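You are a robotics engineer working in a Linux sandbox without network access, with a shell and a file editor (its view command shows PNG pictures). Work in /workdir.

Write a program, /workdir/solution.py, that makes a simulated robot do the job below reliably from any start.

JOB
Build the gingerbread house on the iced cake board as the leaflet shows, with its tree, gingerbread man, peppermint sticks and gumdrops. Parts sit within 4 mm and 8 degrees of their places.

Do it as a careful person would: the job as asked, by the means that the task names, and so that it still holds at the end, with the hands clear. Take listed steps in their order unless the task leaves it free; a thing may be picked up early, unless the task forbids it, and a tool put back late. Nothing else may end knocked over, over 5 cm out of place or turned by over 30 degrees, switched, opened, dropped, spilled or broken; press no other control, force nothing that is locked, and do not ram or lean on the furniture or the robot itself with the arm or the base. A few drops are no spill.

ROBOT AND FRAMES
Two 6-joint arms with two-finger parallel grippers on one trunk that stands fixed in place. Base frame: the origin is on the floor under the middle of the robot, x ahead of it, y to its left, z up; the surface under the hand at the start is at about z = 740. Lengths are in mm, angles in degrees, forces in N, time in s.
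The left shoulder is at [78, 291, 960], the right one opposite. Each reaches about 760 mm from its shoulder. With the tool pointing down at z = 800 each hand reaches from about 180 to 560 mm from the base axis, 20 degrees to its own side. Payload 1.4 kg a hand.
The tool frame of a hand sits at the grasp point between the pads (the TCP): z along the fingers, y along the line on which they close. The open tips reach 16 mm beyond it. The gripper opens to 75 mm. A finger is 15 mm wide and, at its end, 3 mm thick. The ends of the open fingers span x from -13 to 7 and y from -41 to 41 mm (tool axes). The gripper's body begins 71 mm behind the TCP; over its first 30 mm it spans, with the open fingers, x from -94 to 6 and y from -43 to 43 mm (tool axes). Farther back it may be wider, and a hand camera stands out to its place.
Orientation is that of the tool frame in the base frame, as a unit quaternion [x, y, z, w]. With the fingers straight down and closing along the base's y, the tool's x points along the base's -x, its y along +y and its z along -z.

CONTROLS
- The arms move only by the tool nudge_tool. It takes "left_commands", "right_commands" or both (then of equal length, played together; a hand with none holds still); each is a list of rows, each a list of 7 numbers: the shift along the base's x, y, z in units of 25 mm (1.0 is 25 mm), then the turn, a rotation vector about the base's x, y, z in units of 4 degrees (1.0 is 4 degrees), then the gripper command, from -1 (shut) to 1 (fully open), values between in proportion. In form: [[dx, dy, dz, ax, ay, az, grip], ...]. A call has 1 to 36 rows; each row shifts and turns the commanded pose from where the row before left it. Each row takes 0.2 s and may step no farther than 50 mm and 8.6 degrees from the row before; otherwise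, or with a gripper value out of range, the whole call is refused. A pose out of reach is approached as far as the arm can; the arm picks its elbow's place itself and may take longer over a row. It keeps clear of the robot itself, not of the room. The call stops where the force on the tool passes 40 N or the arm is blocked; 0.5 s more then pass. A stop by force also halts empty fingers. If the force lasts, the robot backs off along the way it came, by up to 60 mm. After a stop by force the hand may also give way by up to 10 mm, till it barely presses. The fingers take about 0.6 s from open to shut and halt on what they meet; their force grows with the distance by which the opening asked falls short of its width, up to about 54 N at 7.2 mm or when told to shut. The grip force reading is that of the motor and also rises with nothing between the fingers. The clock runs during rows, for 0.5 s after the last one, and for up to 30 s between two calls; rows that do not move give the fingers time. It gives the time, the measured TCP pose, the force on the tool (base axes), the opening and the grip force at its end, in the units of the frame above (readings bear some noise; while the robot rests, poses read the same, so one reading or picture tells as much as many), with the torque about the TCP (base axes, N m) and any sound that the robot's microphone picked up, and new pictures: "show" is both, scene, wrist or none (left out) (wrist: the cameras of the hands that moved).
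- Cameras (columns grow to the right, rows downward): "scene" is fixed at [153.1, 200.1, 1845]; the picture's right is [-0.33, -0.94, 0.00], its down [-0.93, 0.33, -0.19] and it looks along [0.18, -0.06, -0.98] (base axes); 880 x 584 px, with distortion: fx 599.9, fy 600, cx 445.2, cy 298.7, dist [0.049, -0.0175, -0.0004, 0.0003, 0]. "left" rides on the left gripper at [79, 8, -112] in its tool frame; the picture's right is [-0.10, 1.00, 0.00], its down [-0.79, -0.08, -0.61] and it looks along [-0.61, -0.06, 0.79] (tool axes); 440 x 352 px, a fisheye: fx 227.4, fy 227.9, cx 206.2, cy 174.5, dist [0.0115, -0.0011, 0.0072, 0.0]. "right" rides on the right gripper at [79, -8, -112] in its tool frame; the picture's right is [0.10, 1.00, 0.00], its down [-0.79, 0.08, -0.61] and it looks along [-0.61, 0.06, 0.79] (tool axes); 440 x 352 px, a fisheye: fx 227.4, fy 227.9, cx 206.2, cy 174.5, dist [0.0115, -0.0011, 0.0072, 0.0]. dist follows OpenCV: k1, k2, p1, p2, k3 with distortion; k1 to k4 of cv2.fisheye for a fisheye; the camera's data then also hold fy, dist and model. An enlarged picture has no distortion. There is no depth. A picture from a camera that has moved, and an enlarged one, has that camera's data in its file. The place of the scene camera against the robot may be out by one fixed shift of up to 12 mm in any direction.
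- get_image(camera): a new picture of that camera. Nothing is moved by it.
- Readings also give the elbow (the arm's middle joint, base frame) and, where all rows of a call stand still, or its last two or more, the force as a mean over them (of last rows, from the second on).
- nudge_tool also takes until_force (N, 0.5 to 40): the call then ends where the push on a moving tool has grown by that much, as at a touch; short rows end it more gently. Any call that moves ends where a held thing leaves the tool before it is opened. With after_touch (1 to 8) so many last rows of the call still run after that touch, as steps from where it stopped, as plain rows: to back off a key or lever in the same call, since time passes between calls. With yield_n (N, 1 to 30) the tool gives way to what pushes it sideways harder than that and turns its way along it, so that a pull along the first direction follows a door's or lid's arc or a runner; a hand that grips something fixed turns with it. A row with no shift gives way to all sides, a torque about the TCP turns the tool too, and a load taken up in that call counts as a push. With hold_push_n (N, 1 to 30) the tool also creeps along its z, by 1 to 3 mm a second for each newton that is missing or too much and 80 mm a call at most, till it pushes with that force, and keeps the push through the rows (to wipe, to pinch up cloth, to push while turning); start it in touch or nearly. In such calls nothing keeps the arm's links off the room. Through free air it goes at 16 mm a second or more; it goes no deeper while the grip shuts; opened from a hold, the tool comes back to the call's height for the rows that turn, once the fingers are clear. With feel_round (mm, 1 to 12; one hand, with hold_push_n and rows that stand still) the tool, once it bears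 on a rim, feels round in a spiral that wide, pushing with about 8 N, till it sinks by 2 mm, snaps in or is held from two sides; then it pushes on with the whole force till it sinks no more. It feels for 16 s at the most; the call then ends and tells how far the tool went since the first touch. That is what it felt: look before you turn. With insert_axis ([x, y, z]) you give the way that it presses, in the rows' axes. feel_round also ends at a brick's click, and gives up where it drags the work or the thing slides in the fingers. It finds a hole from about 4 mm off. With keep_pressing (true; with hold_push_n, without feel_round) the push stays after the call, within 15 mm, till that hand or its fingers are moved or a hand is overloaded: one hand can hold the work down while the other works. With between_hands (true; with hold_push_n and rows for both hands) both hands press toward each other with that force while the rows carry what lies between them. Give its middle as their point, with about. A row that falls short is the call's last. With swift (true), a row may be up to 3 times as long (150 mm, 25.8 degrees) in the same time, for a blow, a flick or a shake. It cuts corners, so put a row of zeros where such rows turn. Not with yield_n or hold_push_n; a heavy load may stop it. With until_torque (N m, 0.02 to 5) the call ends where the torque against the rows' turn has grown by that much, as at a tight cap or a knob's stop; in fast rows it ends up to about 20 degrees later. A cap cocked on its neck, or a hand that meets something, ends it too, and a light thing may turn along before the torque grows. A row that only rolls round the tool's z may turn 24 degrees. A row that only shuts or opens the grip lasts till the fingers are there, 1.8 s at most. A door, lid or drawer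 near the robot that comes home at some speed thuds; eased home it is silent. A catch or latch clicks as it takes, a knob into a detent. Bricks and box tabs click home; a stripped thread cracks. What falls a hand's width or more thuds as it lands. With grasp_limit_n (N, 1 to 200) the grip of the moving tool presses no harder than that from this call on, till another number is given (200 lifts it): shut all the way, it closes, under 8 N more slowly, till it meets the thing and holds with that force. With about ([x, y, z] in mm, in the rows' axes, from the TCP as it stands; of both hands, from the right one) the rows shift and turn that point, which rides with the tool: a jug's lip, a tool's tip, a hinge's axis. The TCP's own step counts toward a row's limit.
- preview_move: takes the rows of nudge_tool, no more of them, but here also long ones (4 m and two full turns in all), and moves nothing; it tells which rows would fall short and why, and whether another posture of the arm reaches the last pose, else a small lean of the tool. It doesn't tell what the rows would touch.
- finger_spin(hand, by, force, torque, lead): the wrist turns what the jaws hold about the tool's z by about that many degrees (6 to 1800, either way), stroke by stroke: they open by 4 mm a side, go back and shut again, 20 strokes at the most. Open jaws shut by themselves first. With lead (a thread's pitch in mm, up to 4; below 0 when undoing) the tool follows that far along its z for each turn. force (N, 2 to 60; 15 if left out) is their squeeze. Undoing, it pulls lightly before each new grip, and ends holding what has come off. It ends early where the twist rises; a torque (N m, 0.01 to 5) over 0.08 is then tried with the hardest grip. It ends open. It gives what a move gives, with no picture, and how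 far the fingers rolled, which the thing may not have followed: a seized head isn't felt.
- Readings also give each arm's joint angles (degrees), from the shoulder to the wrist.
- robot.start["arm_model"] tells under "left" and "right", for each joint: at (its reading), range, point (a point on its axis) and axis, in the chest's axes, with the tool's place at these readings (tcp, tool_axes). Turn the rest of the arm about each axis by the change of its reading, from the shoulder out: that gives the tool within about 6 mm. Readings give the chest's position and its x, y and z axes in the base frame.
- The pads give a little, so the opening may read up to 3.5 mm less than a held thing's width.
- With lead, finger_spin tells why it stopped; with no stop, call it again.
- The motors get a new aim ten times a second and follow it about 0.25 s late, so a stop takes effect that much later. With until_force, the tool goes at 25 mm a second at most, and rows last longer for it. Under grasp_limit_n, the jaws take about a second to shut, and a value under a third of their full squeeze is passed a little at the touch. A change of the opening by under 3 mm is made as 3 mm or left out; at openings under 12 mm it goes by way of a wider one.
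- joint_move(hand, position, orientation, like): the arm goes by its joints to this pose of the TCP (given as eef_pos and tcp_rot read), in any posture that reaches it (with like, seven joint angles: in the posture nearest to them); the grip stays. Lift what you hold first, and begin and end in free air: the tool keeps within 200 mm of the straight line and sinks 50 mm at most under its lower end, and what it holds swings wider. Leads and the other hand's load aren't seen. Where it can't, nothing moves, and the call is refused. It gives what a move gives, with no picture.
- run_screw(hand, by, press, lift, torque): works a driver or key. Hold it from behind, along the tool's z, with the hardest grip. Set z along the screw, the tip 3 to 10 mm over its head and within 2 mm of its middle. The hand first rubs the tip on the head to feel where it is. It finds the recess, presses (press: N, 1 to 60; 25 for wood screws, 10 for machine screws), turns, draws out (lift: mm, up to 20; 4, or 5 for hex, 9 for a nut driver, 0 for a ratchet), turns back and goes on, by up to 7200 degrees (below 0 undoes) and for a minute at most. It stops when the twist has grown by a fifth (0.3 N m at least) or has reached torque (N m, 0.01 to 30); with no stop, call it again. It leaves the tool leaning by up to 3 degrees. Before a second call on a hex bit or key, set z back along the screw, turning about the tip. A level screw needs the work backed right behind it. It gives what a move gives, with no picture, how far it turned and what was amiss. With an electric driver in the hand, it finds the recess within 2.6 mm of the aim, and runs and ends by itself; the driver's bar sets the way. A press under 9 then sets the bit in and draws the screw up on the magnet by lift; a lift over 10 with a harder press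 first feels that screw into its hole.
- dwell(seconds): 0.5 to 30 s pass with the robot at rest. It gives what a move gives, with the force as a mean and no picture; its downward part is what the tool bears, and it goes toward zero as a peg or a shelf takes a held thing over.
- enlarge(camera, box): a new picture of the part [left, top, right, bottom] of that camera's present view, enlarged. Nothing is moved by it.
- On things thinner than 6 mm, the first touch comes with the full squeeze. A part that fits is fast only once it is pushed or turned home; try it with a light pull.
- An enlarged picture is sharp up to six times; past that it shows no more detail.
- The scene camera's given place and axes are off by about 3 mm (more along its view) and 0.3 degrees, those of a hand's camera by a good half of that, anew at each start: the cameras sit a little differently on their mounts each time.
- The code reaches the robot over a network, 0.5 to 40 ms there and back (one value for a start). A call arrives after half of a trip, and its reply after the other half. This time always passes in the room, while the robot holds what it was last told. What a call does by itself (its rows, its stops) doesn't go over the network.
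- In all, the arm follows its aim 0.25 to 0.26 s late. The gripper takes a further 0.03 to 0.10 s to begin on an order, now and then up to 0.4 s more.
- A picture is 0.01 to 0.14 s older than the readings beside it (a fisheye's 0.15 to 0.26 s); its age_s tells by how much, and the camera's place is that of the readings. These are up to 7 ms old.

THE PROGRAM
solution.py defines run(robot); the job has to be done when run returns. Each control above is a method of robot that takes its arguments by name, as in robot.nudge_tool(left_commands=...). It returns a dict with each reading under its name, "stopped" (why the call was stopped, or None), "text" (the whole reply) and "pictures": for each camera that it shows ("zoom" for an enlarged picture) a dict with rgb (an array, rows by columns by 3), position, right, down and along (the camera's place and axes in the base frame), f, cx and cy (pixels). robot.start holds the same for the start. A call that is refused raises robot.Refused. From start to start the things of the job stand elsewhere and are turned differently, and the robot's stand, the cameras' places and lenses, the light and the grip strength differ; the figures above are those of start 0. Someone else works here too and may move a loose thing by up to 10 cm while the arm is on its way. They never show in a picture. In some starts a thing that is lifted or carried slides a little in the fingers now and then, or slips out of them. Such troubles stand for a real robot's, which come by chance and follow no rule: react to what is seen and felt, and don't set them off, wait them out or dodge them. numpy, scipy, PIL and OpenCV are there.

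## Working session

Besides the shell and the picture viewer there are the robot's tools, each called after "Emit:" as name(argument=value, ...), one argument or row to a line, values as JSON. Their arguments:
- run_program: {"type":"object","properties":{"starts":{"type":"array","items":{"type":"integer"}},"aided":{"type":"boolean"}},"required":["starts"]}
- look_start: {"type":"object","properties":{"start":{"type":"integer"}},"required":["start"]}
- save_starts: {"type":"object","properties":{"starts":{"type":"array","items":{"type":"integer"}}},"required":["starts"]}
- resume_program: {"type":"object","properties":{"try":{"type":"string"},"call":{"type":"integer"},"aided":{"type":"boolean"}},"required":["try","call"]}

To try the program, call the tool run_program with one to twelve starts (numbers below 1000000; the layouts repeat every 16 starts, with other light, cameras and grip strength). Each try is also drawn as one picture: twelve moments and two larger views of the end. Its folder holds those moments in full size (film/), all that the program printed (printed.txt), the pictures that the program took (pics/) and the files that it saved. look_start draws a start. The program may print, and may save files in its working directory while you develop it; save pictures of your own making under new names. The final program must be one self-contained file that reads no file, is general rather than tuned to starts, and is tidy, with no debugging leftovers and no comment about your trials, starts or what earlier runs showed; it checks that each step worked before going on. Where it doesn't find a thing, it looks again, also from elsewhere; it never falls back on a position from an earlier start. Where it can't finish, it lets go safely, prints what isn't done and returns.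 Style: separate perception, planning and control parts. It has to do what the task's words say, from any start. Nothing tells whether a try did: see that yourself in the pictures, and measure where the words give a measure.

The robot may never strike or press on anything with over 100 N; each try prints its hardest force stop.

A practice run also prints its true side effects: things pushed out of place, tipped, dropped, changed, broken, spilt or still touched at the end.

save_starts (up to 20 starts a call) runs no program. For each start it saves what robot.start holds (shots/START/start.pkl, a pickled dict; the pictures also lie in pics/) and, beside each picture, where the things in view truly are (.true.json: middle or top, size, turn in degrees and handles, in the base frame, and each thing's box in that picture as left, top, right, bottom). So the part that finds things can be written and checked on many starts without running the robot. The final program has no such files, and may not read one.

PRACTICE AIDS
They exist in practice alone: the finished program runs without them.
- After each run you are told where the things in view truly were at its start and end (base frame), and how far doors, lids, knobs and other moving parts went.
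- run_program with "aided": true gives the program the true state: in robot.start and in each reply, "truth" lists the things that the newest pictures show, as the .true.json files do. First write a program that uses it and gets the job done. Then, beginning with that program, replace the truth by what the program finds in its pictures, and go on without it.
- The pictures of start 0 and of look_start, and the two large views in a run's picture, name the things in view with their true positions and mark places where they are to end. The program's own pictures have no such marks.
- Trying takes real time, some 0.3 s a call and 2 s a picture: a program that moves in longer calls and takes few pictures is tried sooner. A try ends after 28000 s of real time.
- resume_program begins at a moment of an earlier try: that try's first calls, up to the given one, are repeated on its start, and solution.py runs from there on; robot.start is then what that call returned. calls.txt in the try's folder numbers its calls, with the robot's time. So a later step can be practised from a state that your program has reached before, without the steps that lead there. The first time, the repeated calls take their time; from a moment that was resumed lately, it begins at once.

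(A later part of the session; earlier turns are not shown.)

```bash
cd /workdir/dev; cat src/i_space.py src/k_moves.py
```

```text
from h_scene import *

# ======================================================================================
# Planning: free space, routes and viewpoints
# ======================================================================================

BACKDROP_TOP = 1030.0
LIMIT_MARGIN = np.radians([3, 3, 6, 2, 4, 7])
FAR, ARMS_APART, WRIST_BULGE = 60.0, 46.0, 28.0
TUCKED = np.radians([0, -25, 100, 83, 90, 0])


def carried(T, points):
    """Points of the tool's frame under each of many tool poses."""
    return points @ T[:, :3, :3].transpose(0, 2, 1) + T[:, None, :3, 3]


def arm_balls(arm, postures, gap):
    """Centres (for each posture) and radii of the balls that fill a hand and then the arm's links."""
    joints, T = arm.linkage.frames(postures)
    hand = hand_balls(gap)
    links = [np.linspace(joints[:, i], joints[:, i + 1], count, axis=1) for i, count in enumerate((8, 8, 3))]
    return np.concatenate([carried(T, hand[:, :3]), *links], axis=1), np.r_[hand[:, 3], np.full(19, 42.0)]


def bulk(arm, postures, gap):
    """Centres and radii of the few large balls by which the arms keep clear of each other."""
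    centres, radii = arm_balls(arm, postures, gap)
    tips = carried(arm.linkage.tool(postures), np.array([(0, 0, 0), (-25, 0, -35)]))
    return np.concatenate([centres[:, radii > 15], tips], axis=1), np.r_[radii[radii > 15], gap / 2 + 12, gap / 2 + 18]


def off_mount(points):
    """How far points, given in its frame, are from the plate that carries the arms."""
    return np.linalg.norm(np.maximum(np.maximum(MOUNT_LOW - points, points - MOUNT_HIGH), 0), axis=-1)


def within_limits(arm, postures, share=1.0):
    low, high = arm.limits.T
    with np.errstate(invalid="ignore"):
        return np.all((postures > low + share * LIMIT_MARGIN) & (postures < high - share * LIMIT_MARGIN), axis=-1)


class Space:
    """The room that one arm has among the things, the table, the backdrop and the robot itself."""

    def __init__(self, scene, arm, without=(), other_postures=None):
        self.scene, self.arm = scene, arm
        things = [b for b in scene.unseen or scene.things if b not in without and arm.tool not in b.chain()]
        self.tree = cKDTree(np.vstack([np.zeros(3), *(apply(b.world, surface(b.mesh, 4.0)[0]) for b in things)]))
        other = scene.other(arm)
        self.others = np.array([(*other.linkage.base, 60)])
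        for posture in [other.posture] if other_postures is None else other_postures:
            centres, radii = bulk(other, posture[None], other.gap)
            self.others = np.vstack([self.others, np.c_[centres[0], radii]])

    def things_at(self, centres):
        return np.minimum(self.tree.query(centres, distance_upper_bound=FAR + 42)[0], centres[..., 2] - TABLE_Z)

    def room_at(self, centres):
        x, y, z = np.moveaxis(centres, -1, 0)
        backdrop = np.maximum(self.scene.backdrop(y, z) - x, z - BACKDROP_TOP)
        return np.minimum(backdrop, off_mount(apply(inverse(self.scene.mount.world), centres)))

    def allowed(self, postures, gap):
        """How far each posture is from where the robot, going by its own readings, stops short of its plate."""
        centres, radii = arm_balls(self.arm, postures - self.arm.bias, gap)
        return np.min(off_mount(centres) - radii - WRIST_BULGE * (np.arange(len(radii)) >= len(radii) - 3), axis=1)

    def robot_at(self, centres):
        return np.min(np.linalg.norm(centres[..., None, :] - self.others[:, :3], axis=-1) - self.others[:, 3], axis=-1)

    def apart(self, postures, gap):
        """How much farther from the other arm each posture is than the robot insists on."""
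        centres, radii = bulk(self.arm, postures, gap)
        return np.min(self.robot_at(centres) - radii, axis=1) - ARMS_APART

    def clearance(self, postures, gap, load=None):
        """The least distance to anything, for each posture; load is points in the tool's frame."""
        postures = np.reshape(postures, (-1, 6))
        if not np.all(np.isfinite(postures)):
            return np.full(len(postures), -FAR)
        centres, radii = arm_balls(self.arm, postures, gap)
        hand, upper_arm = slice(0, -19), slice(-19, -11)
        large = radii > 7
        trunk = np.concatenate([centres[:, upper_arm], np.tile(self.arm.linkage.base - 55 * Z, (len(centres), 1, 1))], 1)
        own = np.linalg.norm(centres[:, hand][:, large[hand], None] - trunk[:, None], axis=-1).min(axis=-1) - 42
        found = [self.things_at(centres) - radii, self.room_at(centres) - radii,
                 np.c_[self.apart(postures, gap), 2 * self.allowed(postures, gap)], own - radii[hand][large[hand]]]
        if load is not None:
            points = carried(self.arm.linkage.tool(postures), load)
            found += [self.things_at(points), self.room_at(points), self.robot_at(points[:, ::8]) - 12]
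        self.found = found  # DEV
        return np.minimum(np.concatenate(found, axis=1).min(axis=1), FAR)

    def is_open(self, first, last, gap, load, margin):
        """Whether the joints can go straight from one posture to another; the ends may be tighter than the way."""
        count = int(np.max(np.abs(last - first) * (550, 550, 450, 300, 200, 130)) / 10) + 2
        postures = np.linspace(first, last, count)
        tips = self.arm.linkage.tool(postures)[:, :3, 3]
        found = self.clearance(postures, gap, load)
        ends = [found[i] - 2 + 0.25 * np.linalg.norm(tips - tips[i], axis=1) for i in (0, -1)]
        return bool(np.all(found >= np.minimum(margin, np.minimum(*ends))))

    def route(self, first, last, gap, load=None, margin=22.0):
        """Postures to pass between two postures, or None; it rises over things, or draws the arm in."""
        def escapes(posture):
            T = self.arm.linkage.tool(posture)
            raised = [self.arm.linkage.posture(shift(z=h) @ T) for h in (35, 80, 130)]
            raised += [self.arm.linkage.posture(T @ shift(z=-70))]
            raised += [posture - np.radians([0, a, b, 0, 0, 0]) for a, b in ((8, 0), (16, 0), (20, -8), (28, 0))]
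            tucked = np.r_[posture[0], TUCKED[1:4], posture[4:]]
            ways = [[]] + [[q] for q in raised if within_limits(self.arm, q)]
            return ways + [way + [tucked] for way in ways]

        @lru_cache(maxsize=None)
        def open_leg(a, b):
            return self.is_open(np.array(a), np.array(b), gap, load, margin)

        ways = [[first, *a, *b[::-1], last] for a in escapes(first) for b in escapes(last)]
        for way in sorted(ways, key=lambda w: np.sum(np.abs(np.diff(w, axis=0))[:, :4].max(axis=1) + 0.1)):
            stops = way[1:-1]
            if np.all(self.clearance(stops, gap, load) >= margin) if stops else True:
                if all(open_leg(tuple(a), tuple(b)) for a, b in zip(way, way[1:])):
                    return stops
        return None


def viewpoints(arm, target, distances, elevations, rolls=(0,), row=80):
    """Postures, with their camera poses, that show the target in the clear upper half of the picture."""
    heading = np.degrees(np.arctan2(*(target - arm.linkage.base)[1::-1]))
    aside = turn(X, np.degrees((row - arm.lens.centre[1]) / arm.lens.f[1]))
    cameras = np.array([shift(*target) @ turn(Z, heading + azimuth + 90) @ turn(X, 90 + elevation) @ turn(Z, roll)
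                        @ shift(z=-distance) @ aside for azimuth, elevation, distance, roll
                        in product(range(-120, 121, 20), elevations, distances, rolls)])
    postures = arm.linkage.posture(cameras @ inverse(arm.camera.local))
    good = within_limits(arm, postures)
    return postures[good], cameras[good]


def away_from(arm, postures, eyes):
    """Those of the postures in which the camera is well away from each of these places."""
    return [q for q in postures if all(np.linalg.norm((arm.linkage.tool(q) @ arm.camera.local)[:3, 3] - eye) > 100 for eye in eyes)]


def load_of(arm):
    """Points of the part that an arm holds, in the tool's frame."""
    return apply(arm.held.local, surface(arm.held.mesh, 8.0)[0]) if arm.held else None


def spread_out(postures, count):
    """So many postures that differ most from each other, in an order that makes a short tour."""
    scaled = postures * (1, 1, 1, 1, 1, 0.6)
    chosen = [int(np.argmin(np.linalg.norm(scaled - scaled.mean(axis=0), axis=1)))]
    while len(chosen) < min(count, len(postures)):
        chosen.append(int(np.linalg.norm(scaled[:, None] - scaled[chosen], axis=2).min(axis=1).argmax()))
    tour = [chosen.pop(0)]
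    while chosen:
        tour.append(chosen.pop(int(np.abs(scaled[chosen] - scaled[tour[-1]]).max(axis=1).argmin())))
    return postures[tour]


def watching_postures(scene, arm, points, normals, lowest=0.0, other_postures=None, count=14):
    """Postures from which an arm's camera shows much of a surface, the best first; long normals count for more."""
    middle = points.mean(axis=0)
    nearest = max(210, 2.2 * np.linalg.norm(points - middle, axis=1).max())
    postures, cameras = viewpoints(arm, middle, nearest + np.array([0, 60, 120, 190]), (20, 30, 40, 50, 62, 75), (-35, 0, 35))
    postures, cameras = np.vstack([postures, arm.posture]), np.concatenate([cameras, arm.camera.world[None]])
    eyes = cameras[:, :3, 3]
    facing = np.maximum(unit(eyes - middle) @ normals.T, 0)
    pixels = arm.lens.pixels(np.einsum("nji,nj->ni", cameras[:, :3, :3], middle - eyes))
    framed = np.all(np.abs(pixels - (arm.lens.centre[0], 80)) < (120, 45), axis=1)
    framed &= arm.linkage.tool(postures)[:, 2, 3] > lowest
    ease = framed * (1 - 0.08 * np.abs(postures - arm.posture).max(axis=1)) / np.sqrt(np.linalg.norm(eyes - middle, axis=1))
    ease[-1] *= 1.25
    space, found, tried = Space(scene, arm, other_postures=other_postures), [], []
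    bodies = [b for b in scene.near(middle) if b not in arm.parts]
    for i in np.argsort(-ease * facing.mean(axis=1)):
        if len(found) == count or ease[i] <= 0:
            break
        if all(np.linalg.norm(eyes[i] - eyes[k]) > 60 for k in tried) and space.clearance(postures[i], arm.gap)[0] > 25:
            shown = Sight(Body("camera", cameras[i]), bodies).shows(points)
            tried.append(i)
            if np.sum(facing[i] * shown) > 0.15 * np.sum(facing[i]):
                found.append((ease[i] * np.mean(facing[i] * shown), i))
    return [postures[i] for _, i in sorted(found, reverse=True)]
from j_plan import *

# ======================================================================================
# Control: travelling, looking and surveying the table
# ======================================================================================

SURVEY = np.radians([(-22, -21, 108, 83, 90, 0), (-14, -4, 80, 83, 90, 0), (-5, -25, 100, 83, 90, 0),
                     (16, -4, 80, 83, 90, 0), (22, -21, 108, 83, 90, 0), (45, -25, 100, 83, 90, 0)])
SURVEY_BOXES = (45, 0, 225, 180), (195, 0, 375, 180)
PARKED = TUCKED + np.radians([-25, 0, 0, 0, 0, 0])
ROUTE_MARGINS = 22, 12, 6, 0
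SEARCH_HEIGHT, SEARCH_REACH = 880.0, 130.0
FINGERS_BOX = (96, 0, 316, 180)
HAND_SPREAD = np.repeat((2.5, 0.6), 3)
LOOSE = ("wide rack", "narrow rack", "roof", "roof", "chimney", "stick holder", "red gumdrop", "green gumdrop",
         "yellow gumdrop")


def go_by_route(scene, arm, posture, heading, margins):
    """Brings an arm to rest at a posture, with the first of the margins that leaves a way; tells whether it got there."""
    space, gap = Space(scene, arm), max(arm.gap, arm.opening)
    if space.apart(posture[None], gap)[0] < 12:
        return False
    routes = (space.route(arm.posture, arm.run_up(posture, heading), gap, load_of(arm), margin) for margin in margins)
    stops = next((stops for stops in routes if stops is not None), None)
    if stops is None:
        return False
    arm.set_bias(arm.offsets)
    try:
        arm.settle(posture, heading, stops)
    except FellShort:
        return False
    return True


def travel(scene, arm, posture, heading=-Z):
    """Brings an arm to rest at a posture, round everything; the other arm makes way if it has to."""
    other = scene.other(arm)
    if go_by_route(scene, arm, posture, heading, ROUTE_MARGINS[:2]):
        return
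    if not other.held and np.abs(other.posture - PARKED).max() > 0.2:
        go_by_route(scene, other, PARKED, -Z, ROUTE_MARGINS)
    if not go_by_route(scene, arm, posture, heading, ROUTE_MARGINS):
        raise Trouble(f"there is no way for the {arm.hand} arm")


def travel_to_any(scene, arm, postures):
    """Goes to the first of the postures to which there is an easy way; tells whether there was one."""
    return any(np.abs(posture - arm.posture).max() < 1e-6 or go_by_route(scene, arm, posture, -Z, ROUTE_MARGINS[:1])
               for posture in postures)


def sweep(scene, arm):
    """Enlarged pictures of an arm's side of the table, and whole ones of its middle, each with the posture read."""
    tiles, wide = [], []
    for posture in SURVEY:
        travel(scene, arm, posture)
        tiles += [(arm.read, arm.picture(box)) for box in SURVEY_BOXES]
        if posture[0] > np.radians(10):
            wide.append((arm.read, arm.picture()))
    return tiles, wide


def snapshots_of(scene, arm, shots):
    """The pictures of a sweep, placed by the joint offsets as they are known now."""
    now, snapshots = arm.tool.local, []
    for read, view in shots:
        arm.tool.local = arm.linkage.tool(read + arm.offsets)
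        snapshots.append(Snapshot(view, scene.tints.get(arm, 0), [scene.mount, arm.tool, *arm.fingers]))
    arm.tool.local = now
    return snapshots


def sight_board(scene, arm, view):
    """Corrects the tool's pose by a picture of the board, without trusting it much; tells whether that worked."""
    board, tool = scene.board, arm.tool.local
    fit = Fit([view], [board], arm.parts, {arm.tool: (15, 15, 15, 4, 4, 4)}, (24, 18, 12, 9, 7, 5, 3))
    if fit.support([board])[1] < 0.72:
        known, arm.tool.local = board.local, tool
        scene.seek(board, [scene.snapshot(arm, view)], known[:2, 3] + [(-80, -80), (80, 80)], (15, 4))
        arm.tool.local = known @ inverse(board.local) @ scene.seen_from @ inverse(arm.camera.local)
        board.local = known
        fit = Fit([view], [board], arm.parts, {arm.tool: (15, 15, 15, 4, 4, 4)}, (9, 5, 3))
    log("board", arm.hand, fit.support([board]), gap_between(tool, arm.tool.local))
    return fit.support([board])[1] > 0.72 and fit.support([board])[0] > 100


def calibrate(scene):
    """Each hand looks at the board from many postures; the same pictures tell where its camera sits."""
    calibration, placed = Calibration(scene.arms, scene.board), []
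    for arm in scene.arms:
        travel(scene, scene.other(arm), PARKED)
        postures, _ = viewpoints(arm, scene.board.position, (240, 300, 360, 410), range(45, 90, 10), range(-40, 41, 20))
        views = []
        for posture in spread_out(postures[Space(scene, arm).clearance(postures, arm.gap) > 35], 8):
            if travel_to_any(scene, arm, [posture]):
                view = arm.picture(FINGERS_BOX)
                if sight_board(scene, arm, view):
                    views.append(view)
                    placed.append(view.fixed(scene.board))
                    calibration.add(arm)
                    calibration.solve()
        if len(views) < 4:
            raise Trouble(f"the {arm.hand} camera does not see the board")
        before = arm.camera.local  # DEV
        Fit(views, arm.fingers, arm.parts, {arm.camera: (1.5, 1.5, 1.5, 0.05, 0.05, 0.05)}, (10, 5, 3))
        log("hand-eye", pose_twist(inverse(before) @ arm.camera.local)[:3], "miss", calibration.solve(), np.degrees(arm.offsets))
    calibration.solve()
    scene.place_mount(placed)


def inspect(scene, part):
    """Finds how a fallen part lies, from close by and from several sides; tells whether it shows."""
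    points, normals, _ = surface(part.mesh, 8.0)
    points, normals, snapshots = apply(part.world, points), normals @ part.world[:3, :3].T, []
    for arm in scene.arms:
        postures = np.array(watching_postures(scene, arm, points, normals))
        for posture in spread_out(postures, 2) if len(postures) else ():
            if travel_to_any(scene, arm, [posture]):
                view = arm.close_up(np.vstack([points + (30, 30, 0), points - (30, 30, 0)]))
                snapshots.append(scene.snapshot(arm, view, scene.landmarks(part)))
    if not snapshots:
        return False
    share = scene.seek(part, snapshots, points.mean(axis=0)[:2] + [(-30,), (30,)], (3, 0.7), 4)
    if share < SURE_SHARE:
        share = scene.find_lean(part, snapshots, share)
    if part.name in ROUND:
        part.local = part.local @ turn(Z, np.degrees(np.arctan2(*-part.local[2, 1::-1])))
    if part.name == "stick":
        centre_stick(part, snapshots)
        if part.upright[:2] @ part.position[:2] > 0:
            part.local = part.local @ part.middle @ turn(X, 180) @ inverse(part.middle)
    log("inspected", part.name, share, (part.world @ part.middle)[:3, 3], part.upright)
    return share > 0.8 * LEAST_SHARE


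def search(scene, thing):
    """Looks for a thing on the table: round where it was thought to be, from several sides, and then everywhere."""
    last, known = thing.local, scene.landmarks(thing)
    spots = [np.array(spot) for spot in product((230, 420, 600), range(-440, 561, 200))]
    spots = [last[:2, 3]] * 3 + sorted(filter(scene.on_table, spots), key=lambda spot: np.linalg.norm(spot - last[:2, 3]))
    snapshots = []
    for spot in spots:
        area = np.clip(spot + [(-SEARCH_REACH,), (SEARCH_REACH,)], *WORK_AREA)
        cells = np.array([(x, y, TABLE_Z + 10) for x in np.linspace(*area[:, 0], 9) for y in np.linspace(*area[:, 1], 9)])
        unseen = 0.3 ** sum((s.sample(cells[None])[1][0] for s in snapshots), np.zeros(len(cells)))
        thing.local = shift(z=-200) @ last
        for arm in sorted(scene.arms, key=lambda a: (bool(a.held), np.linalg.norm(a.linkage.base[:2] - spot))):
            postures = watching_postures(scene, arm, cells, np.outer(unseen, Z), SEARCH_HEIGHT)
            if travel_to_any(scene, arm, away_from(arm, postures, [s.view.camera.position for s in snapshots[-2:]])):
                snapshots.append(scene.snapshot(arm, arm.close_up(cells), known))
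                share = scene.seek(thing, snapshots, area, (4, 1))
                if share > 0.6 * LEAST_SHARE and inspect(scene, thing) if thing in scene.fallen else share > LEAST_SHARE:
                    return
                break
    thing.local = shift(z=-200) @ last
    raise Trouble(f"the {thing.name} is not to be found")


def survey(scene):
    """Finds the board, calibrates the arms on it, and finds all other things."""
    tiles, sightings = {}, []
    for arm in scene.arms:
        travel(scene, scene.other(arm), PARKED)
        tiles[arm], wide = sweep(scene, arm)
        scene.tints[arm] = table_tint(snapshots_of(scene, arm, tiles[arm]))
        for snapshot in snapshots_of(scene, arm, wide):
            share = scene.seek(scene.board, [snapshot], np.array([(230, -200), (680, 260)]), (15, 4), 3)
            sightings.append((share, scene.board.local))
    scene.board.local = max(sightings, key=lambda sighting: sighting[0])[1]
    calibrate(scene)
    snapshots = [s for arm in scene.arms for s in snapshots_of(scene, arm, tiles[arm])]
    scene.table = table_outline(snapshots)
    found, doubtful = scene.board, []
    for name in LOOSE:
        for snapshot in snapshots:
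            snapshot.cover(scene.family(found))
        found = scene.add(name)
        if scene.seek(found, snapshots) < LEAST_SHARE:
            found.local = shift(z=-200) @ found.local
            doubtful.append(found)
    for thing in doubtful:
        search(scene, thing)
    scene.note_far_edge()
    scene.unseen = []
```

```bash
cd /workdir/dev; cat src/g_arm.py src/m_job.py
```

```text
from f_kinematics import *

# ======================================================================================
# Control: one arm with its hand and camera
# ======================================================================================

ROW_MM, ROW_DEGREES, MOST_ROWS = 25.0, 4.0, 36
TRAVEL_PACE, CAREFUL_PACE, FINE_PACE = 34.0, 12.0, 4.0
# Friction and play leave a joint short of its aim by the same amount only if it always comes from the same side.
USUAL_SIDES = np.array([1, 1, 1, -1, 1, 1])
# An arm that swings farther inward meets the mast behind the shoulders.
LEAST_BEND, MOST_SWING = np.radians([9, 92])
RUN_UP = np.radians([0.9, 0.6, 1.2, 1.2, 1.8, 5.0])
FRICTION, SLACK = np.radians([0.1, 0.4, 0.2, 0.55, 0.25, 0.2]), np.radians(0.15)
MOST_SAG = np.radians([1.5, 2.5, 4.0, 3.5, 2.5, 3.0])
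CREEP_STEP, CREEP_GAIN, ARRIVED, CLOSE_ENOUGH = 3.0, 0.5, 0.6, 0.25
# A joint that has to turn faster than this (per mm of the way) cannot be kept from turning back.
BRISK = np.radians(0.06)
# How far the tool may fall behind its aim before it counts as held up; the arm presses with about 0.8 N for each mm.
STALL, SOFT_STALL = 4.5, 2.5
# In a yielding move the arm keeps its elbow steady, and so follows a line more closely.
STEADILY = {"yield_n": 30}


class Trouble(Exception):
    """A step did not go as planned."""


class Stopped(Trouble):
    """The robot stopped a move: the hand has met something, or has lost what it held."""


class FellShort(Trouble):
    """The robot ended a move at a pose that it cannot or will not reach."""


def pose_in(reading, hand):
    return pose(Rotation.from_quat(reading[hand + "_tcp_rot"]).as_matrix(), reading[hand + "_eef_pos"])


def camera_pose(picture):
    axes = np.array([picture["right"], picture["down"], picture["along"]]).T
    return pose(Rotation.from_matrix(axes).as_matrix(), picture["position"])


class Arm:
    """One arm. Its true posture is the one read + bias; the one read is the one aimed at + sag - friction."""

    def __init__(self, robot, hand):
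        self.robot, self.hand, self.linkage = robot, hand, Linkage(robot.start, hand)
        picture = robot.start["pictures"][hand]
        self.aim = pose_in(robot.start, hand)
        self.tool = Body(hand + " hand", self.aim, PALM)
        self.camera = Body(hand + " camera", inverse(self.aim) @ camera_pose(picture), parent=self.tool)
        self.fingers = [Body("finger", np.eye(4), FINGERS[side], self.tool) for side in (1, -1)]
        self.links = [Body("link", np.eye(4), block((-36, -36, -30), (36, 36, length + 20), UNSURE))
                      for length in self.linkage.lengths[:2]]
        self.parts = [self.tool, *self.fingers, *self.links]
        self.lens = View(picture, self.camera)
        self.offsets, self.bias, self.sag, self.sides = np.zeros((4, 6))
        self.opening, self.held = WIDEST, None
        self._note(robot.start)
        self.wanted = self.read

    def _note(self, reading):
        joints = np.radians(np.array(reading[self.hand + "_joint angles"])[Linkage.JOINTS])
        self.read = self.linkage.nearest(pose_in(reading, self.hand), joints)
        self.gap, self.squeeze = reading[self.hand + "_finger_gap"], reading[self.hand + "_finger_force"]
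        for side, finger in zip((1, -1), self.fingers):
            finger.local = shift(y=side * self.gap / 2)
        self.set_bias(self.bias)

    def set_bias(self, bias):
        self.bias = bias
        joints, self.tool.local = self.linkage.frames(self.posture)
        for link, first, last in zip(self.links, joints, joints[1:]):
            along = unit(last - first)
            across = unit(np.cross(Z, along))
            link.local = pose(np.c_[across, np.cross(along, across), along], first)

    def adopt_tool_pose(self):
        """Takes the tool's pose, as pictures have corrected it, for the true one."""
        self.set_bias(self.linkage.nearest(self.tool.local, self.posture) - self.read)

    @property
    def posture(self):
        return self.read + self.bias

    @property
    def aimed(self):
        return self.linkage.nearest(self.aim, self.read)

    @property
    def limits(self):
        limits = self.linkage.limits + self.offsets[:, None]
        limits[0, 1] = MOST_SWING
        limits[2, 0] = self.linkage.crook + LEAST_BEND + max(self.offsets[2], 0)
        return limits

    def _timed(self, postures, pace):
        """Tool poses, one for each row, along the postures: about pace mm apart, closer at both ends."""
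        fine = np.vstack([np.linspace(a, b, 16, endpoint=False) for a, b in zip(postures, postures[1:])] + [postures[-1:]])
        T = self.linkage.tool(fine)
        turns = Rotation.from_matrix(T[1:, :3, :3] @ T[:-1, :3, :3].transpose(0, 2, 1)).magnitude()
        steps = np.maximum(np.linalg.norm(np.diff(T[:, :3, 3], axis=0), axis=1), 270 * turns)
        way = np.r_[0, np.cumsum(steps + 1e-9)]
        count = int(np.ceil(way[-1] / pace + min(way[-1] / pace, 2.0)))
        speed = np.minimum(np.minimum(np.arange(count) + 1, count - np.arange(count)), 3)
        marks = np.cumsum(speed) / speed.sum() * way[-1]
        return list(self.linkage.tool(np.stack([np.interp(marks, way, joint) for joint in fine.T], axis=1)))

    def _send(self, poses, **options):
        for first in range(0, len(poses), MOST_ROWS):
            line = [self.aim, *poses[first:first + MOST_ROWS]]
            rows = [[*((b[:3, 3] - a[:3, 3]) / ROW_MM).tolist(),
                     *(np.degrees(rot_log(b @ inverse(a))) / ROW_DEGREES).tolist(), 2 * self.opening / WIDEST - 1]
                    for a, b in zip(line, line[1:])]
            try:
                reply = self.robot.nudge_tool(**{self.hand + "_commands": rows}, **options)
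            except self.robot.Refused as refusal:
                log("REFUSED", refusal)
                self.wanted = self.read
                raise FellShort(str(refusal)) from refusal
            self._note(reply)
            self.aim = line[-1]
            if reply["stopped"] or "out of reach" in reply["text"]:
                log("INTERRUPTED", self.hand, reply["stopped"], [l for l in reply["text"].split("\n") if "reach" in l])
                self.aim, self.wanted = self.linkage.tool(self.read), self.read
                raise Stopped(reply["stopped"]) if reply["stopped"] else FellShort(f"the {self.hand} arm does not reach")

    def _aims(self, postures):
        """The aims for true postures: each joint is led by its friction, in the way that it turns next."""
        aims = []
        for posture in np.array(postures) - self.bias:
            self.sides = np.clip(self.sides + (posture - self.wanted) / SLACK, -1, 1)
            aims += [q - self.sag + FRICTION * self.sides for q in (self.wanted, posture)]
            self.wanted = posture
        low, high = self.linkage.limits.T + np.radians([[0.4], [-0.4]])
        low[2] = self.linkage.crook + 0.75 * LEAST_BEND
        return np.clip(aims, low, high)

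    def follow(self, *legs, **options):
        """Each leg is (true postures, pace); the arm pauses at the end of each."""
        poses, last = [], self.aimed
        for postures, pace in legs:
            aims = np.vstack([last, self._aims(postures)])
            poses += self._timed(aims, pace)
            poses, last = poses + poses[-1:], aims[-1]
        self._send(poses, **options)

    def line(self, last):
        """True postures along the straight line to a tool pose."""
        postures = [self.wanted + self.bias]
        first = self.linkage.tool(postures[0])
        for share in np.linspace(0, 1, int(gap_between(first, last)[0] / 10) + 2)[1:]:
            postures.append(self.linkage.nearest(blend(first, last, share), postures[-1]))
        return postures[1:]

    def _onward(self, track, point, step, sides, gain):
        """Turns of the joints, none against its side, that move a point of the tool by a step and towards its track."""
        T, slopes = self.linkage.slopes(self.posture)
        miss = pose_twist(inverse(T @ shift(*point)) @ track @ shift(*point))
        miss[:3] *= max(1 - CLOSE_ENOUGH / (np.linalg.norm(miss[:3]) + 1e-9), 0)
        slopes[:3] += np.cross(slopes[3:].T, point).T
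        weights = np.repeat((1, 45), 3)[:, None]
        forward = np.r_[step @ T[:3, :3], 0, 0, 0]
        plain = np.linalg.lstsq(weights * slopes, forward, rcond=None)[0]
        wish = weights[:, 0] * (forward + gain * miss * np.repeat((1, 0.5), 3))
        return sides * nnls(np.vstack([weights * slopes, 10 * np.eye(6)]) * sides, np.r_[wish, 10 * plain])[0]

    def creep(self, first, last, point=(0, 0, 0), stall=STALL):
        """Goes along the line between two true tool poses in short steps, keeping a point of the tool on its track.

        No joint turns back on the way, so that friction and play stay taken up. Tells whether the point arrived; it has
        not if it fell behind by stall.
        """
        start, way = apply(first, point), apply(last, point) - apply(first, point)
        heading, length = unit(way), np.linalg.norm(way)

        def progress(read):
            return (apply(self.linkage.tool(read + self.bias), point) - start) @ heading

        if progress(self.wanted) < progress(self.read):
            self.wanted = self.read
        rates = self.posture - self.linkage.nearest(shift(*-heading) @ self.tool.world, self.posture)
        sides = np.where(np.where(np.abs(rates) > BRISK, rates, self.sides) < 0, -1, 1)
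        while (done := progress(self.read)) < length - ARRIVED:
            behind, step = progress(self.wanted) - done, np.clip(length - done, 1.5, CREEP_STEP)
            if behind > stall:
                return False
            turns = self._onward(blend(first, last, done / length), point, step * heading, sides, CREEP_GAIN * (behind < 2))
            aims = np.array([self.aimed, self._aims([self.wanted + self.bias + turns])[-1]])
            self._send(self._timed(aims, 1.5 * CAREFUL_PACE), **STEADILY)
            miss = apply(self.tool.world, point) - start - progress(self.read) * heading  # DEV
            log("      creep", progress(self.read), progress(self.wanted) - progress(self.read), miss, np.degrees(turns))
            if progress(self.read) - done > 0.7 * step:
                self._take_stock()
        return True

    def _take_stock(self):
        """Notes how far the joints hang off their aims, now that nothing holds the tool up."""
        self.sag, self.wanted = self.read - self.aimed + FRICTION * self.sides, self.read

    def run_up(self, posture, heading=-Z):
        """The posture from which to come to rest at this one, ready to move on along the heading."""
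        T = self.linkage.tool(posture)
        rates = (self.linkage.nearest(shift(*(32 * heading)) @ T, posture) - posture) / 4
        sides = np.where(np.abs(rates) > np.radians(0.05), np.sign(rates), USUAL_SIDES)
        return posture - rates - RUN_UP * sides

    def settle(self, posture, heading=-Z, route=(), **options):
        """Comes to rest at a true posture in free air, by way of the route and a run-up."""
        legs = [([*route, self.run_up(posture, heading)], TRAVEL_PACE), ([posture], 2 * FINE_PACE)]
        self.follow(*legs, **options)
        self._take_stock()
        if np.any(np.abs(self.sag) > MOST_SAG):
            log("RESYNC", self.hand, np.degrees(self.sag))
            self.aim, self.sag = self.linkage.tool(self.read + FRICTION * self.sides), np.zeros(6)

    def close_in(self, T, heading):
        """Comes to rest at a true tool pose nearby."""
        self.settle(self.linkage.nearest(T, self.posture), heading, **STEADILY)

    def relax(self):
        """Takes the aim back to where the tool is held up, so that it no longer presses."""
        self.wanted, self.sides = self.read, np.zeros(6)
        self._send(self._timed(np.array([self.aimed, self.read - self.sag]), CAREFUL_PACE), **STEADILY)

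    def grip(self, opening, rows=3, **options):
        self.opening = float(opening)
        self._send([self.aim] * rows, **options)

    def picture(self, box=None):
        if box is None:
            return View(self.robot.get_image(camera=self.hand)["pictures"][self.hand], self.camera)
        return View(self.robot.enlarge(camera=self.hand, box=[int(v) for v in box])["pictures"]["zoom"], self.camera)

    def close_up(self, points, margin=14, least=84):
        """An enlarged picture of the part of the view that holds these points of the world."""
        pixels = self.lens.pixels(apply(inverse(self.camera.world), points))
        pixels = pixels[np.isfinite(pixels[:, 0])]
        if not len(pixels):
            return self.picture()
        low, high = (np.clip(p, (50, 0), (370, 205)) for p in (pixels.min(axis=0) - margin, pixels.max(axis=0) + margin))
        half = np.clip((high - low) / 2, least / 2, 115)
        middle = np.clip((low + high) / 2, half, self.lens.size - half)
        return self.picture([*(middle - half), *(middle + half)])
from l_handle import *

# ======================================================================================
# The job: step by step, with other tries where a step fails
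# ======================================================================================


def back_off(arm):
    """Lifts a hand straight up, as far as it readily goes."""
    postures = np.array(arm.line(shift(z=60) @ arm.tool.world))
    reached = np.cumprod(within_limits(arm, postures, 0.2)) > 0
    if reached.any():
        arm.follow((postures[reached], CAREFUL_PACE))


def free_hand(scene, transfer):
    """After a failed try: a held part is put back or down, and the hand is opened and lifted. Tells whether it lost one."""
    arm = transfer.arm
    for way in ways_back(scene, transfer) if holds(arm, transfer) else ():
        with suppress(Trouble):
            set_down(scene, way)
            return False
        if not holds(arm, transfer):
            break
    slipped = bool(arm.held)
    if slipped:
        let_go(scene, arm, scene.ground)
    opening = max(transfer.grasp.width + transfer.margin, arm.gap)
    for move in (arm.relax, lambda: arm.grip(opening), lambda: back_off(arm)):
        with suppress(Trouble):
            move()
    return slipped


def find_fallen(scene, part, seats=()):
    """A part that slips out just over a seat drops into it; else it is sought on the table and the board."""
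    scene.fallen.add(part)
    for seat in filter(None, seats):
        site = seat.step.site or scene.board
        if site is not scene.ground and gap_between(part.world, site.world @ seat.place)[0] < seat.step.entry + 5:
            part.parent, part.local = site, seat.place
            return
    part.parent, part.local = None, shift(*part.position[:2], TABLE_Z - 200)
    if part.name in COOKIES:
        raise Trouble(f"the {part.name} has fallen flat")
    search(scene, part)


def attempt(scene, transfer, action):
    """Tells whether the action worked; if not, it leaves things ready for another try."""
    try:
        action()
        return True
    except Trouble as trouble:
        log("TROUBLE", type(trouble).__name__, trouble)
        at_fault = not isinstance(trouble, (Lost, Moved))
        if free_hand(scene, transfer):
            at_fault = False
            find_fallen(scene, transfer.part, (transfer.back, transfer))
        elif isinstance(trouble, Fallen):
            find_fallen(scene, transfer.part)
        elif isinstance(trouble, Lost):
            before = trouble.thing.local
            search(scene, trouble.thing)
            at_fault = gap_between(before, trouble.thing.local)[0] < 20
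        if at_fault:
            scene.failed.add((transfer.part, transfer.arm, transfer.grasp))
        scene.note_far_edge()
        return False


def bring_board_near(scene, groups):
    for _ in range(3):
        if scene.places: return  # DEV
        transfer = plan_board_shift(scene, groups)
        if not transfer or attempt(scene, transfer, lambda: draw_board(scene, transfer)):
            return


def build(scene, steps):
    """Does one of the steps, and gives it."""
    for least in (0.5, 0.5, 0.5, 0.45, 0.4, 0.35, 0.3):
        plan = plan_group(scene, steps)
        if not plan:
            raise Trouble(f"the {steps[0].name} is out of reach")
        transfer = plan[0]
        log("PLAN", transfer.part.name, transfer.arm.hand, round(transfer.cost, 1), transfer.lean, transfer.margin, transfer.grasp.local[:3, 2:].T, "RELAY" * (transfer.last is not transfer))
        if attempt(scene, transfer, lambda: (pick(scene, transfer, least), set_down(scene, transfer))) and transfer.step in steps:
            return transfer.step
    raise Trouble(f"the {steps[0].name} does not stay in its place")


def build_all(scene, groups):
    """Takes the steps that are done out of their groups; a step is left out if one that it builds on is."""
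    missing = set()
    for steps in groups:
        try:
            while steps and missing.isdisjoint(steps[0].bases):
                steps.remove(build(scene, steps))
        except Trouble as trouble:
            log("GIVEN UP", trouble)
            print("Giving up a step:", trouble)
        missing.update(step.name for step in steps)


def run(robot):
    scene, groups = Scene([Arm(robot, hand) for hand in ("left", "right")]), leaflet()
    try:
        survey(scene)
        groups = leaflet()  # DEV
        bring_board_near(scene, groups)
        build_all(scene, groups)
    except Trouble as trouble:
        log("STOPPED", trouble)
        print("Stopping:", trouble)
    for arm in scene.arms:
        with suppress(Trouble):
            travel(scene, arm, PARKED)
    undone = [step.name for steps in groups for step in steps]
    log("DONE", undone, true_all(scene))
    print("Not done: " + ", ".join(undone) if undone else "The house is built.")
```

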